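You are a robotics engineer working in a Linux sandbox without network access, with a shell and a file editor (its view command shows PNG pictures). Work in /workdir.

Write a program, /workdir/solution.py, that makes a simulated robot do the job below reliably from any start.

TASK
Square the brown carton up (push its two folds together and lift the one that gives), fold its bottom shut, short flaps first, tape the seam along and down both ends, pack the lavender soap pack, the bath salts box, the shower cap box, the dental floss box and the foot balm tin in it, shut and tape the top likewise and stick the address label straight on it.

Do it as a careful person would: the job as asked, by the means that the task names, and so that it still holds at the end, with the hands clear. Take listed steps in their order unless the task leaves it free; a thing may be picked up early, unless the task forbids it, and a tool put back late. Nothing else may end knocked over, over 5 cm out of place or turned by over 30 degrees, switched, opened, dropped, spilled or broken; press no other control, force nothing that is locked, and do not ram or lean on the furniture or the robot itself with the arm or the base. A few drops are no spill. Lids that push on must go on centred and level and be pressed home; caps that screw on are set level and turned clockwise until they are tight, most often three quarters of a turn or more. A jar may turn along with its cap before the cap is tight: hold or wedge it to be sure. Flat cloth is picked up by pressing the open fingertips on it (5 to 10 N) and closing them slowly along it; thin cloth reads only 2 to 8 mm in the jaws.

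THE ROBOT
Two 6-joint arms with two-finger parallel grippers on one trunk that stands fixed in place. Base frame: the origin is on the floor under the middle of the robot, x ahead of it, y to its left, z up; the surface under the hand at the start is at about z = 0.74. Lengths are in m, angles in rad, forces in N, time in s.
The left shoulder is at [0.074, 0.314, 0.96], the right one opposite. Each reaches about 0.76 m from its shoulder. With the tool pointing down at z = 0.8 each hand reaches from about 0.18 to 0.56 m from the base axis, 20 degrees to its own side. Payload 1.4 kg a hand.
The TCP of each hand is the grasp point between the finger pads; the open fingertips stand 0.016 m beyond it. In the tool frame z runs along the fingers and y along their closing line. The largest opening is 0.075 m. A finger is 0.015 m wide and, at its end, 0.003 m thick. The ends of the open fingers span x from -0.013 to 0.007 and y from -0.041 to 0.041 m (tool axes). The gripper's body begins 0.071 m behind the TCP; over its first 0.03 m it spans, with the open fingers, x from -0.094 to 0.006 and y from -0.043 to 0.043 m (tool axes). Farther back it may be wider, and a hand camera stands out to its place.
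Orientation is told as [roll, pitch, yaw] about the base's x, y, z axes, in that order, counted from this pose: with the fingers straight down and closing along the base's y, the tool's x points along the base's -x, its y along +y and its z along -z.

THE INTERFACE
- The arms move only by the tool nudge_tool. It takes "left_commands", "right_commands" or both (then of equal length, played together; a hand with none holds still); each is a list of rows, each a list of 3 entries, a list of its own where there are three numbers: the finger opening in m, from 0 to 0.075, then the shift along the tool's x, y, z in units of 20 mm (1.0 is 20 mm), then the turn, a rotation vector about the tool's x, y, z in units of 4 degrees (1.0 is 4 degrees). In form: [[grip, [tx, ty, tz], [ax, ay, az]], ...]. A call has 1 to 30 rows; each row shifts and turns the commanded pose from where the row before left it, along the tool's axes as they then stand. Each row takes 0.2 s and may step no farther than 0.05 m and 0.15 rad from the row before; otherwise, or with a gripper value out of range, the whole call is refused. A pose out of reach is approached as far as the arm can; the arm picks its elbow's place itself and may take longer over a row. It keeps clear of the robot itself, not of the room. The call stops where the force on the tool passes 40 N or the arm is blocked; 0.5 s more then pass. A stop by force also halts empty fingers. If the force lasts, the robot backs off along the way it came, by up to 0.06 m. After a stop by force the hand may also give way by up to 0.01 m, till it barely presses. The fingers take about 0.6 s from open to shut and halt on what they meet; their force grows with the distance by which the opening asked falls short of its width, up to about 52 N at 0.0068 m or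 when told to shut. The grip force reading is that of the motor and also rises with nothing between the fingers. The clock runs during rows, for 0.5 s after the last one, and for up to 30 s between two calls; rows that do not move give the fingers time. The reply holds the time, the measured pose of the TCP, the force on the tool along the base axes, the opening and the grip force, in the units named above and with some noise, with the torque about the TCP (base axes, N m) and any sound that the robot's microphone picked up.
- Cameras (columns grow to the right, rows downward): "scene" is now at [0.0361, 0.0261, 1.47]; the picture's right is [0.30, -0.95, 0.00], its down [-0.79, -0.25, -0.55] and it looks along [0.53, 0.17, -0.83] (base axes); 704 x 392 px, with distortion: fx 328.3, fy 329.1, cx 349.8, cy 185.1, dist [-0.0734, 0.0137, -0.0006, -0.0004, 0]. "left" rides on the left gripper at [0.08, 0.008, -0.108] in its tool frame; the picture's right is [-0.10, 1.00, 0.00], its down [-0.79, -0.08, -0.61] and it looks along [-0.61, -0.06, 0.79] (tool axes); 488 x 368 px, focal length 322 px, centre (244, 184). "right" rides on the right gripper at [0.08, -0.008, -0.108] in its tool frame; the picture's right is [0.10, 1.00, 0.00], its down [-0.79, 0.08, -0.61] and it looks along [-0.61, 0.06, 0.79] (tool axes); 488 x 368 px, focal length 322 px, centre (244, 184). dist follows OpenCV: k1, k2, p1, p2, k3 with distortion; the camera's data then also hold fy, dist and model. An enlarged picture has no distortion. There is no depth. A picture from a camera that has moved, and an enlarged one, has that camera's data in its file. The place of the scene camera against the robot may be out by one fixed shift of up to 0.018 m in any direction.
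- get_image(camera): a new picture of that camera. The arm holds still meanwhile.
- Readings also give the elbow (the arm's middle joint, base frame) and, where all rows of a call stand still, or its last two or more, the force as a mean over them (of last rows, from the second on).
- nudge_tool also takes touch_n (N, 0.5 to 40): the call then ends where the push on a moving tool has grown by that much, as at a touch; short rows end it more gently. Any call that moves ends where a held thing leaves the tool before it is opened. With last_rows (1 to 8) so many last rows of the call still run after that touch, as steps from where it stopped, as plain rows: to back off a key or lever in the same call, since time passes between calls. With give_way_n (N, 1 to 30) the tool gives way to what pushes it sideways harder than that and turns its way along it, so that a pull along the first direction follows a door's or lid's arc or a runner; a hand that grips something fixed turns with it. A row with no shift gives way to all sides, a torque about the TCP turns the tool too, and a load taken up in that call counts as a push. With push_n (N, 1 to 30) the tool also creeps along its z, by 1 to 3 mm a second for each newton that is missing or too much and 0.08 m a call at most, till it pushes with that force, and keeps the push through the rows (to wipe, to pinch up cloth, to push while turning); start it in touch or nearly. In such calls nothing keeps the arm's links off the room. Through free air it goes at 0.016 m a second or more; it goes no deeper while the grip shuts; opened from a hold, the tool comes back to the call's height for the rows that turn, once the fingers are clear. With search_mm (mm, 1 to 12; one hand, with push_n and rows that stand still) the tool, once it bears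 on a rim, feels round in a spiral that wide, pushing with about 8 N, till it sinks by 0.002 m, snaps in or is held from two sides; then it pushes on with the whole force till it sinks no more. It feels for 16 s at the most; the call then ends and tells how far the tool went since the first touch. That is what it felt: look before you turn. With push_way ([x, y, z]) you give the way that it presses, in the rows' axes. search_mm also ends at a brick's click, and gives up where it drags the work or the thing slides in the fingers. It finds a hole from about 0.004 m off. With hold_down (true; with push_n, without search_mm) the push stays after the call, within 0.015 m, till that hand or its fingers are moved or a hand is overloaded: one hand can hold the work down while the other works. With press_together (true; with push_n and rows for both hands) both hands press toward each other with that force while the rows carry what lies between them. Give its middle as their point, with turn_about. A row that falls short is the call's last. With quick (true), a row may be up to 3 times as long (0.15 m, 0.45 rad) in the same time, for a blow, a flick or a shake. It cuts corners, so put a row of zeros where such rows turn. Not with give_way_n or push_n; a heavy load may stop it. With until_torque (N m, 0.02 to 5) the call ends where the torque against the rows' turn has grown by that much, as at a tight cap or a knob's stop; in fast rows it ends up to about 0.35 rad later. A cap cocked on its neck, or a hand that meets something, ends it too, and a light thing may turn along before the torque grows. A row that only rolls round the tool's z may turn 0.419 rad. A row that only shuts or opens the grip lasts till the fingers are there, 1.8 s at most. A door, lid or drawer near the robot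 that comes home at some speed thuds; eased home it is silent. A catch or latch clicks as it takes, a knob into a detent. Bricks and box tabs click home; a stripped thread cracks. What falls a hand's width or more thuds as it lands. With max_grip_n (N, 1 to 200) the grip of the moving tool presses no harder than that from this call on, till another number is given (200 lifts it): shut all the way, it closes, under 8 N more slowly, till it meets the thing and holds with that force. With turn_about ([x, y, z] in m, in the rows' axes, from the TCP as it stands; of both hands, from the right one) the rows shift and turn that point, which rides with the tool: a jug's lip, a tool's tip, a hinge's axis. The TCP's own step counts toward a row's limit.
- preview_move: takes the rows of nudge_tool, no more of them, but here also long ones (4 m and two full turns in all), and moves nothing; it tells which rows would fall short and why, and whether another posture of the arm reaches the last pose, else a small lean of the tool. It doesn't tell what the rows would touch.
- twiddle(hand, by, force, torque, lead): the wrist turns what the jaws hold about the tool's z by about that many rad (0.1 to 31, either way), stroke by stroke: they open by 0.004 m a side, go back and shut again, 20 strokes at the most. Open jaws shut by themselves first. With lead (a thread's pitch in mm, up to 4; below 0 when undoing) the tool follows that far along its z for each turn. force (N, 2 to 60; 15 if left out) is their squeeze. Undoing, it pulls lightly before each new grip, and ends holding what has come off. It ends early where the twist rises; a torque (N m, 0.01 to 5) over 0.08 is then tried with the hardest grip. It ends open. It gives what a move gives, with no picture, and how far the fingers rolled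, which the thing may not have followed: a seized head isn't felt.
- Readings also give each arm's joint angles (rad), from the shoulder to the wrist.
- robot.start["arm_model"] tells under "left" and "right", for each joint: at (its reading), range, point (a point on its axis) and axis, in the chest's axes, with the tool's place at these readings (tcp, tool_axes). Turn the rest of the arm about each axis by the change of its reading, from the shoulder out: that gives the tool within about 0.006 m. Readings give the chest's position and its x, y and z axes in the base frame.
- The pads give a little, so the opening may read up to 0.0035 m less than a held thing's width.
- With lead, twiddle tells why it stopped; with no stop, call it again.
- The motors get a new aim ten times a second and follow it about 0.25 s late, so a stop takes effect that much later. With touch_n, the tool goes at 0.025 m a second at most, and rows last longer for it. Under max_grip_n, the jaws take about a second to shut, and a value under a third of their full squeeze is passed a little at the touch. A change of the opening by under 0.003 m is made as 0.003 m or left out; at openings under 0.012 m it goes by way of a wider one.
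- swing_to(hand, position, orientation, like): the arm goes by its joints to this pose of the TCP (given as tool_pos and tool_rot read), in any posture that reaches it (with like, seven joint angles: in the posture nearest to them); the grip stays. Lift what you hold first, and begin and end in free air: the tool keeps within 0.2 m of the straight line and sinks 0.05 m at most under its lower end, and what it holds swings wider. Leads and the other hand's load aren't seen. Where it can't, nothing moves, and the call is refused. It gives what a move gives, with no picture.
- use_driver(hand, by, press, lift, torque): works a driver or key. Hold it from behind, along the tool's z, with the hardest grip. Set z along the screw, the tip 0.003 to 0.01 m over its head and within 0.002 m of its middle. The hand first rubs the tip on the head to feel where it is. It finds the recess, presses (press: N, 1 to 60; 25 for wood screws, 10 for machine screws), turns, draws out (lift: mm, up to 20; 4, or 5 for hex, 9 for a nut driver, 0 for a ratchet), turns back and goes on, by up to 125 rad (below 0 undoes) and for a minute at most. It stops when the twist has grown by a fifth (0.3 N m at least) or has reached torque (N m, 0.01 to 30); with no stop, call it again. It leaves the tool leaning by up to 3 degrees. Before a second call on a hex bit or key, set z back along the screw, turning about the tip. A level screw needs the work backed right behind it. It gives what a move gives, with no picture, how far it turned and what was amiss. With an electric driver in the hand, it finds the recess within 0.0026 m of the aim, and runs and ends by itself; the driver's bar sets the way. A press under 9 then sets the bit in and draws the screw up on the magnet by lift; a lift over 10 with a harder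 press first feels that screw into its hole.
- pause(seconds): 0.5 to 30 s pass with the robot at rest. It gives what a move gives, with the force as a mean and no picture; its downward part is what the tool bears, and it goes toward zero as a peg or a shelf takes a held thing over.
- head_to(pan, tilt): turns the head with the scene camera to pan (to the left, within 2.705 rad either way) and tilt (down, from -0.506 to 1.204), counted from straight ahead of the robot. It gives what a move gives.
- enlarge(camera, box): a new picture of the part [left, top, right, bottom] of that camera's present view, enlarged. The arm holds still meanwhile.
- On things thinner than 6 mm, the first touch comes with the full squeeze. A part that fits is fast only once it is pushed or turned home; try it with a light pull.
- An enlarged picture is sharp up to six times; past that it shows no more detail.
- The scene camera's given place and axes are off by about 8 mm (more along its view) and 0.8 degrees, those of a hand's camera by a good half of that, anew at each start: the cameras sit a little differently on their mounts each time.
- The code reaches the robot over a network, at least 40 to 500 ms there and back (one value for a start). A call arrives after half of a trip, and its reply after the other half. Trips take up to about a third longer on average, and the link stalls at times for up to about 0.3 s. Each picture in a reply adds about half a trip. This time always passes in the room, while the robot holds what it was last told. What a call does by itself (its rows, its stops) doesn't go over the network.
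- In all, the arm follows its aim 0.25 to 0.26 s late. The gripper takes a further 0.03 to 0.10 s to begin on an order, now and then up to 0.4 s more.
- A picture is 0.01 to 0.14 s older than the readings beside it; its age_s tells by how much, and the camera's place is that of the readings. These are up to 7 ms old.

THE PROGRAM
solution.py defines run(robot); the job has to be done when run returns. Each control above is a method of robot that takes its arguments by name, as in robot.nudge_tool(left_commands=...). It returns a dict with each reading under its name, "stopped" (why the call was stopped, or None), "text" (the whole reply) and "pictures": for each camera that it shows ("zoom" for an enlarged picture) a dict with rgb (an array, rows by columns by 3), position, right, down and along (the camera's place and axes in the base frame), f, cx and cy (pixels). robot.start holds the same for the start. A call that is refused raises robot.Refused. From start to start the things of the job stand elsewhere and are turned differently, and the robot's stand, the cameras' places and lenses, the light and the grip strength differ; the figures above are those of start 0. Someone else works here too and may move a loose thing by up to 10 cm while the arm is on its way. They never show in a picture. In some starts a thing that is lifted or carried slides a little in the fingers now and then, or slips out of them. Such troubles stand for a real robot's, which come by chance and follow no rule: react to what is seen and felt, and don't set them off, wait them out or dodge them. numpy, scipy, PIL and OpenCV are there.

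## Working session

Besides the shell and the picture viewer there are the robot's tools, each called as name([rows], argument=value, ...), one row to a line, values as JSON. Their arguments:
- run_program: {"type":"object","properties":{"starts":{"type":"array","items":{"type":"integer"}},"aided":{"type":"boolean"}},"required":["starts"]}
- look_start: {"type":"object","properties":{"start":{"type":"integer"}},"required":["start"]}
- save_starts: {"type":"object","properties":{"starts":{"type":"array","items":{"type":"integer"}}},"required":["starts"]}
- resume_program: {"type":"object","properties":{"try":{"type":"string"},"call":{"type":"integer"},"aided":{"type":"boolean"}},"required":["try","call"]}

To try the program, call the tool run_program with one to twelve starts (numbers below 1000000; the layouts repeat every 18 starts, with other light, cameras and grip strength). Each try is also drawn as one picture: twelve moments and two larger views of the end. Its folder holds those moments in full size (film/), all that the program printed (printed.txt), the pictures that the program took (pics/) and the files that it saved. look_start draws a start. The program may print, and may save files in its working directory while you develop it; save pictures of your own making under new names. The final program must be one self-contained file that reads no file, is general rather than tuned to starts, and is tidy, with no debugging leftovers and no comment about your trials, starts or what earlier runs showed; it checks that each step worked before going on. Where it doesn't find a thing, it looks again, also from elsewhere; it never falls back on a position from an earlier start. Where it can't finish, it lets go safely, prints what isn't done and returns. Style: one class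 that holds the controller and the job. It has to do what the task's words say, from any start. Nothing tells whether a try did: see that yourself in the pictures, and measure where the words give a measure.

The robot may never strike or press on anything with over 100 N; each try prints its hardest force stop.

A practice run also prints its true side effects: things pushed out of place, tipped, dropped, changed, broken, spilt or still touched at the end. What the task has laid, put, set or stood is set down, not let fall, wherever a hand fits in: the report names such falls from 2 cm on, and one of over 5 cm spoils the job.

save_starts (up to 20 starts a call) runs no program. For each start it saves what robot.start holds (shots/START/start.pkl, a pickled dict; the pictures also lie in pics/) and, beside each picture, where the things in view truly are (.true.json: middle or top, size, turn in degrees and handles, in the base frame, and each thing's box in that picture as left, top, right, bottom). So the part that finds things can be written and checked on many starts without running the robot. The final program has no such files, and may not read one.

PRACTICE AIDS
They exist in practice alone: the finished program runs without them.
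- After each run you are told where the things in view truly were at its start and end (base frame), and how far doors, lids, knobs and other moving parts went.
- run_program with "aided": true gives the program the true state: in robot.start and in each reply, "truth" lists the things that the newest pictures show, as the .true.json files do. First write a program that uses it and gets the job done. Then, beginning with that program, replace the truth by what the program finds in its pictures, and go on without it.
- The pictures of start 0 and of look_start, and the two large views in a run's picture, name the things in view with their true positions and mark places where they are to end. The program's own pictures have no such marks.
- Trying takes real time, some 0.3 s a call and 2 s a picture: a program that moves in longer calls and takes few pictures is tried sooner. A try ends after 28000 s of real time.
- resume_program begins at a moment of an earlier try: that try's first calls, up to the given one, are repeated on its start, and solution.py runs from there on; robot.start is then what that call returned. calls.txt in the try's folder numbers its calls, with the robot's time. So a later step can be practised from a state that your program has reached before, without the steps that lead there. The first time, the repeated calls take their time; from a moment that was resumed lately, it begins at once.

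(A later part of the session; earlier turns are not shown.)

```bash
cd /workdir && for i in 2 15; do grep -a -B3 -A3 '^?still' runs/102_start$i/log.txt | head -7 | cut -c1-150; done; grep -a 'found dental' runs/102_start*/log.txt | sed 's/runs.102_start//; s/.log.txt:found dental//' | tr -d ' ' | tr '\n' ' ' | cut -c1-1500
```

```text
found dental s [420, 348, -89] [-14, 3, 1] 19
!pack dental floss box [55.21  0.37 42.   -1.62 15.51  3.89 -0.01 -0.02 -5.36  0.48] [-22]
!shift dental floss box [50, 0, 24] [  0.36   0.36 -41.64] [21]
?still dental floss box [-8, 3, 0] 0.021819732470699776
found dental s [420, 348, -91] [-14, 3, -1] 16
? step 11 the dental floss box has been moved pack:2360 shift:2330 take:2027
!survey [390, 27, 792] [48, 93] [0, -4, -1, -8, 90, 90, 90, 90] [100] front [450, -21, 792]
found dental s [602, 469, -86] [-7, 16, 1] 18
!pack dental floss box [180.     0.23  32.44  -0.59  10.57  10.     0.01  -0.04   2.28  -0.16] [-53]
!shift dental floss box [133, 0, 41] [  0.41   0.49 -34.51] [20]
?still dental floss box [-21, 11, 0] 0.020377172006321474
found dental s [602, 469, -86] [-7, 16, 1] 18
? step 11 the dental floss box has been moved pack:2360 shift:2330 take:2027
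!survey [468, -28, 792] [-126, 93] [-3, -8, 2, -5, 90, 90, 90, 90] [100] front [405, 15, 792]
10s[436,258,-160][-16,8,0]27 10s[436,258,-160][-16,8,0]20 10l[423,263,-161][-29,13,-1]31 11s[229,83,-164][2,2,-1]29 11s[229,83,-163][2,2,0]21 11l[225,85,-163][-2,4,0]17 11s[301,350,-59][2,2,0]16 11l[297,358,-61][-2,10,-2]30 12s[398,254,-85][5,-4,-1]34 12s[397,255,-85][4,-3,-1]22 12l[396,259,-85][3,1,-1]26 13s[299,267,-24][9,-5,1]26 13s[298,267,155][8,-5,0]19 13s[298,267,155][8,-5,0]19 13s[298,267,155][8,-5,0]19 13l[299,272,154][9,0,-1]22 13s[320,290,-104][8,-5,1]18 13l[320,291,-107][8,-4,-2]30 14s[398,312,-9][-3,9,0]22 15s[602,470,-86][-7,17,1]28 15s[602,469,-86][-7,16,1]18 15s[602,469,-86][-7,16,1]18 15s[602,469,-86][-7,16,1]18 15s[602,469,-86][-7,16,1]18 15s[602,469,-86][-7,16,1]18 15s[602,469,-86][-7,16,1]18 15s[602,469,-86][-7,16,1]18 15s[602,469,-86][-7,16,1]18 16s[451,193,163][-1,-10,-2]24 16s[451,193,163][-1,-10,-2]14 16l[443,194,163][-9,-9,-2]27 17s[277,338,-31][9,-1,-2]27 17s[277,338,-30][9,-1,-1]16 17l[281,338,-31][13,-1,-2]22 17s[312,77,-80][6,-4,-1]21 17l[314,80,-79][8,-1,0]22 2s[420,348,-89][-14,3,1]25 2s[420,348,-89][-14,3,1]19 2s[420,348,-91][-14,3,-1]16 2s[420,349,-89][-14,4,1]19 2s[420,348,-90][-14,3,0]19 2s[420,349,-91][-14,4,-1]17 2s[420,349,-91][-14,4,-1]17 2s[420,349,-90][-14,4,0]17 2s[420,348,-90][-14,3,0]18 8s[466,218,175][1,-7,-2]20 8s[466,218,-4][1,-7,-1]14 8l[461,221,-5][-4,-4,-2]31 9s[442,313,-123][-3,-12,0]32 
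```

```bash
cd /workdir && wc -l src/*.py && ls runs | tail -20
```

```text
   651 src/a_head.py
   285 src/b_motion.py
   175 src/c_finding.py
   245 src/c_vision.py
   254 src/d_square.py
    99 src/e_fold.py
   310 src/e_move.py
   230 src/f_tape.py
   156 src/g_pack.py
    85 src/h_label.py
    51 src/w_job.py
    90 src/x_dev.py
  2631 total
099_start2
099_start4
099_start5
099_start7
099_start8
099_start9
100_start15
101_start6
102_start10
102_start11
102_start12
102_start13
102_start14
102_start15
102_start16
102_start17
102_start2
102_start6
102_start8
102_start9
```

```bash
cd /workdir && cat src/c_finding.py
```

```text
    # ---------------------------------------------------------------- finding things

    def fit_room(self, picture):
        """The workplace's frame that fits the lines in a picture best, and how well (1 is perfect)."""
        logs = np.log(cv2.GaussianBlur(picture['rgb'], (0, 0), 1.2) + 4)
        signs = np.dstack([logs.mean(2) / 0.5, (logs[..., 0] - logs[..., 2]) / 0.1])
        signs[picture['clear'] < 1] = np.nan
        grid = np.arange(-1.2, 1.2, 0.005)
        plan = sample(signs, project(picture, vec(grid[:, None], grid, TABLE)), np.nan)
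        points, outward, kinds = np.hstack([np.broadcast_arrays(np.linspace(a, b, count), 1j * (a - b) / abs(a - b), kind)
                                            for a, b, count, kind in TABLE_LINES])

        def beside(x, y, yaw, gap):
            cells = (x + 1j * y + np.exp(1j * yaw * DEG) * (points + gap * outward)) / 0.005 + 240.5 + 240.5j
            return plan[(*(np.clip(part, 0, 479).astype(int) for part in (cells.real, cells.imag)), kinds.real.astype(int))]

        def rating(*frame, gaps=(0.006, 0.016)):
            steps = [beside(*frame, gap) - beside(*frame, -gap) for gap in gaps]
            return np.nan_to_num(np.clip(steps, -1, 1)).mean((0, -1))

        frames = vec(*np.meshgrid(np.arange(0.2, 0.8, 0.02), np.arange(-0.5, 0.5, 0.02), np.arange(-60, 61, 4)))
        rates = np.array([rating(*part.reshape(-1, 3).T[..., None], gaps=[0.02]) for part in frames])
        likely, leeway = frames.reshape(-1, 3)[np.argsort(-rates.ravel())[:4]], vec(0.03, 0.03, 5)
        frame, rate = max((self.search(rating, np.c_[one - leeway, one + leeway]) for one in likely), key=lambda fit: fit[1])
        return flat_pose(*frame), rate / max(np.isfinite(beside(*frame, 0.016) - beside(*frame, -0.016)).mean(), 0.65)

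    def on_table(self, points):
        """How far points lie within the table's open edges."""
        x, y, _ = np.moveaxis(apply(inv(self.table), points), -1, 0)
        return np.minimum(x - TABLE_FRONT, TABLE_LEFT - y)

    def locate(self, name, picture, shape=None):
        """The pose of a thing on the table, or None. Goods that have been gripped may have fallen onto another face."""
        if name not in GOODS:
            misfit, T = self.match(name, picture, LOOKS[name][3] if shape is None else shape)
        else:
            sizes = [self.sizes[name]] + [GOODS[name][k] for k in ([0, 1, 2], [0, 2, 1], [1, 2, 0]) if name in self.homes]
            fits = [self.match(name, picture, hull_of(name, size)) for size in sizes]
            best = np.argmin([misfit * (1.4 if k else 1) for k, (misfit, _) in enumerate(fits)])
            misfit, T = fits[best]
            if misfit < 0.06:
                self.sizes[name] = sizes[best]
            if best: print('?face', name, r1(sizes[best]), r1([f[0] for f in fits]))
        self.misfit = misfit
        return T if misfit < 0.06 else None

    def match(self, name, picture, shape):
        """The misfit and the pose with which a shape (points of its hull) best covers a patch of a thing's colour."""
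        hue, spread, levels, _ = LOOKS[name]
        hues, saturation, light = colours(picture['rgb'])
        rows, columns = np.indices(light.shape)
        ground, spots = (on_level(picture, vec(columns, rows), TABLE + z) for z in (0, shape[:, 2].max()))
        inside = (np.maximum(self.on_table(ground), self.on_table(spots)) > -0.04) & (picture['clear'] > 0)
        inside &= block_distance(self.room['furniture'][0], spots) > -0.06
        inside &= apply(inv(self.table), spots)[..., 0] < TABLE_BACK + 0.06
        if name == 'label':
            strength = np.exp(light - np.median(light[inside & (saturation < 0.25)])) * (saturation < 0.3)
        else:
            strength = saturation * (np.abs(wrap(hues - hue)) < spread) * ((saturation < 0.78) | (name != 'carton'))
        area, fits = cv2.contourArea(cv2.convexHull(shape[:, :2].astype(np.float32))), []
        link = int(picture['f'] * (0.06 if name == 'gun' else 0.006) / (picture['pose'][2, 3] - TABLE)) + 1
        for level in levels:
            mask = cv2.morphologyEx((inside & (strength > level)).astype(np.uint8), cv2.MORPH_OPEN, np.ones((3, 3)))
            count, groups, stats, _ = cv2.connectedComponentsWithStats(cv2.dilate(mask, np.ones((link, link))))
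            for group in 1 + np.argsort(-stats[1:, cv2.CC_STAT_AREA])[:8]:
                pixels = cv2.convexHull(cv2.findNonZero(mask * (groups == group)))[:, 0]
                covered = cv2.contourArea(spots[pixels[:, 1], pixels[:, 0], :2].astype(np.float32))
                if 0.3 < covered / area < 3.5:
                    T, misfit, plain = fit_hull(picture, pixels.astype(float), shape)
                    fits.append((misfit / np.sqrt(area) + 0.03 * (1 - plain), T))
        misfit, T = min(fits, key=lambda fit: fit[0], default=(1, None))
        return misfit, T if T is None else self.right_way_round(name, picture, light, T)

    def right_way_round(self, name, picture, light, T):
        """Turns a pose round where the dark mark lies at the other end: the carton's slots, the label's feeder."""
        if name == 'carton':
            marks = vec(np.linspace(-0.047, -0.023, 25)[:, None], np.r_[-0.115:-0.06:0.005, 0.06:0.115:0.005], 0.008)
        elif name == 'label':
            marks = vec(np.linspace(-0.046, -0.034, 7)[:, None], np.linspace(-0.025, 0.025, 40), FEEDER_TOP)
        else:
            return T

        def mark(T):
            pixels = project(picture, apply(T, marks))
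            values = np.where(sample(picture['clear'], pixels) > 0.99, sample(light, pixels), np.nan)
            if name == 'label':
                return np.nan_to_num(np.abs(np.diff(values))).mean()
            return np.nan_to_num(values[:-10] + values[10:] - 2 * values[5:-5]).mean(1).max()

        return max(T, T @ spun(Z, 180), key=mark)

    def put(self, name, T):
        self.things[name] = T
        if name == 'carton':
            self.carton = lying(*T[:2, 3], yaw_of(T))
        else:
            self.room[name] = placed(T, SHAPES.get(name) or [box_of(self.sizes[name])])

    def views(self, name):
        """Pictures in which to look for a thing: where it was, then all over the table, then from the hands."""
        spots = apply(self.table, vec(-0.08, vec(-0.2, 0.2, -0.6), 0))
        if name in self.things:
            yield self.scene_picture(place(self.things[name]), 0.24 if name in ('carton', 'gun') else 0.15)
            spots = np.vstack([place(self.things[name]), spots])
        self.park(*HANDS)
        for spot in spots:
            yield self.scene_picture(spot, 0.28)
        for spot in spots:
            hand = 'left' if spot[1] > 0 else 'right'
            for q in self.viewpoints(hand, spot, 2):
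                self.travel(hand, forward(hand, q))
                yield self.hand_picture(hand)
            self.park(hand)

    def find(self, name):
        """The pose of a thing on the table, from new pictures."""
        for picture in self.views(name):
            T = self.locate(name, picture)
            if T is not None:
                self.put(name, T)
                self.dfound(name, picture)
                return T
        raise Trouble(f'the {name} is nowhere to be seen')

    def still_there(self, name, hand):
        """Takes a close look from the hand that is about to take a thing, and tells whether it lies as expected."""
        part, offset = ('handle', moved(-0.088, HANDLE_Y, 0)) if name == 'gun' else (name, np.eye(4))
        before, size, picture = self.things[name] @ offset, self.sizes.get(name, Y), self.hand_picture(hand)
        T = self.locate(part, picture)
        if T is not None and self.sizes.get(name, Y) is size:
            turn = wrap(yaw_of(T) - yaw_of(before), 1 if size[0] == size[1] else 180)
            if np.linalg.norm(place(T) - place(before)) < 0.03 and abs(turn) < 12:
                self.put(name, flat_pose(*T[:2, 3], yaw_of(before) + turn) @ inv(offset))
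                self.dfound(name, picture)
                return True
        print('?still', name, T is not None and r1(place(T) - place(before)), self.misfit)
        self.park(hand)
        self.find(name)
        return False

    def find_room(self):
        table, rate = self.fit_room(self.scene_picture())
        print('!room', r1(table[:2, 3]), r1([yaw_of(table), rate * 100], 1))
        if rate > 0.55:
            self.table, self.room['furniture'] = table, placed(table, FURNITURE)
        return rate > 0.55

    def look_round(self):
        """Finds the workplace, calibrates arms and cameras, and finds all the things of the job."""
        self.park(*HANDS)
        for pan in (self.state['head pan, tilt'][0], 0, -0.8, 0.8):
            self.turn_head(pan)
            if self.find_room():
                break
        else:
            raise Trouble('the table is nowhere to be seen')
        x, y, _ = apply(self.table, (-0.08, -0.19, 0))
        self.turn_head(np.arctan2(y, x))
        self.room['unknown'] = [block((TABLE_FRONT, -1, 0), (1, TABLE_LEFT, 0.08), self.table)]
        for _ in range(3):
            self.find('carton')
            if self.calibrate():
                break
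        else:
            raise Trouble('the cameras do not agree on where the carton is')
        self.find_room()
        pictures = [self.scene_picture(apply(self.table, (x, y, 0)), 0.27) for x, y in ((-0.15, 0.17), (0, -0.5))]
        for name in THINGS:
            T = self.locate(name, pictures[name not in GOODS])
            if T is not None:
                self.put(name, T)
            self.find(name) if T is None else self.dfound(name, pictures[name not in GOODS])
        del self.room['unknown']
```

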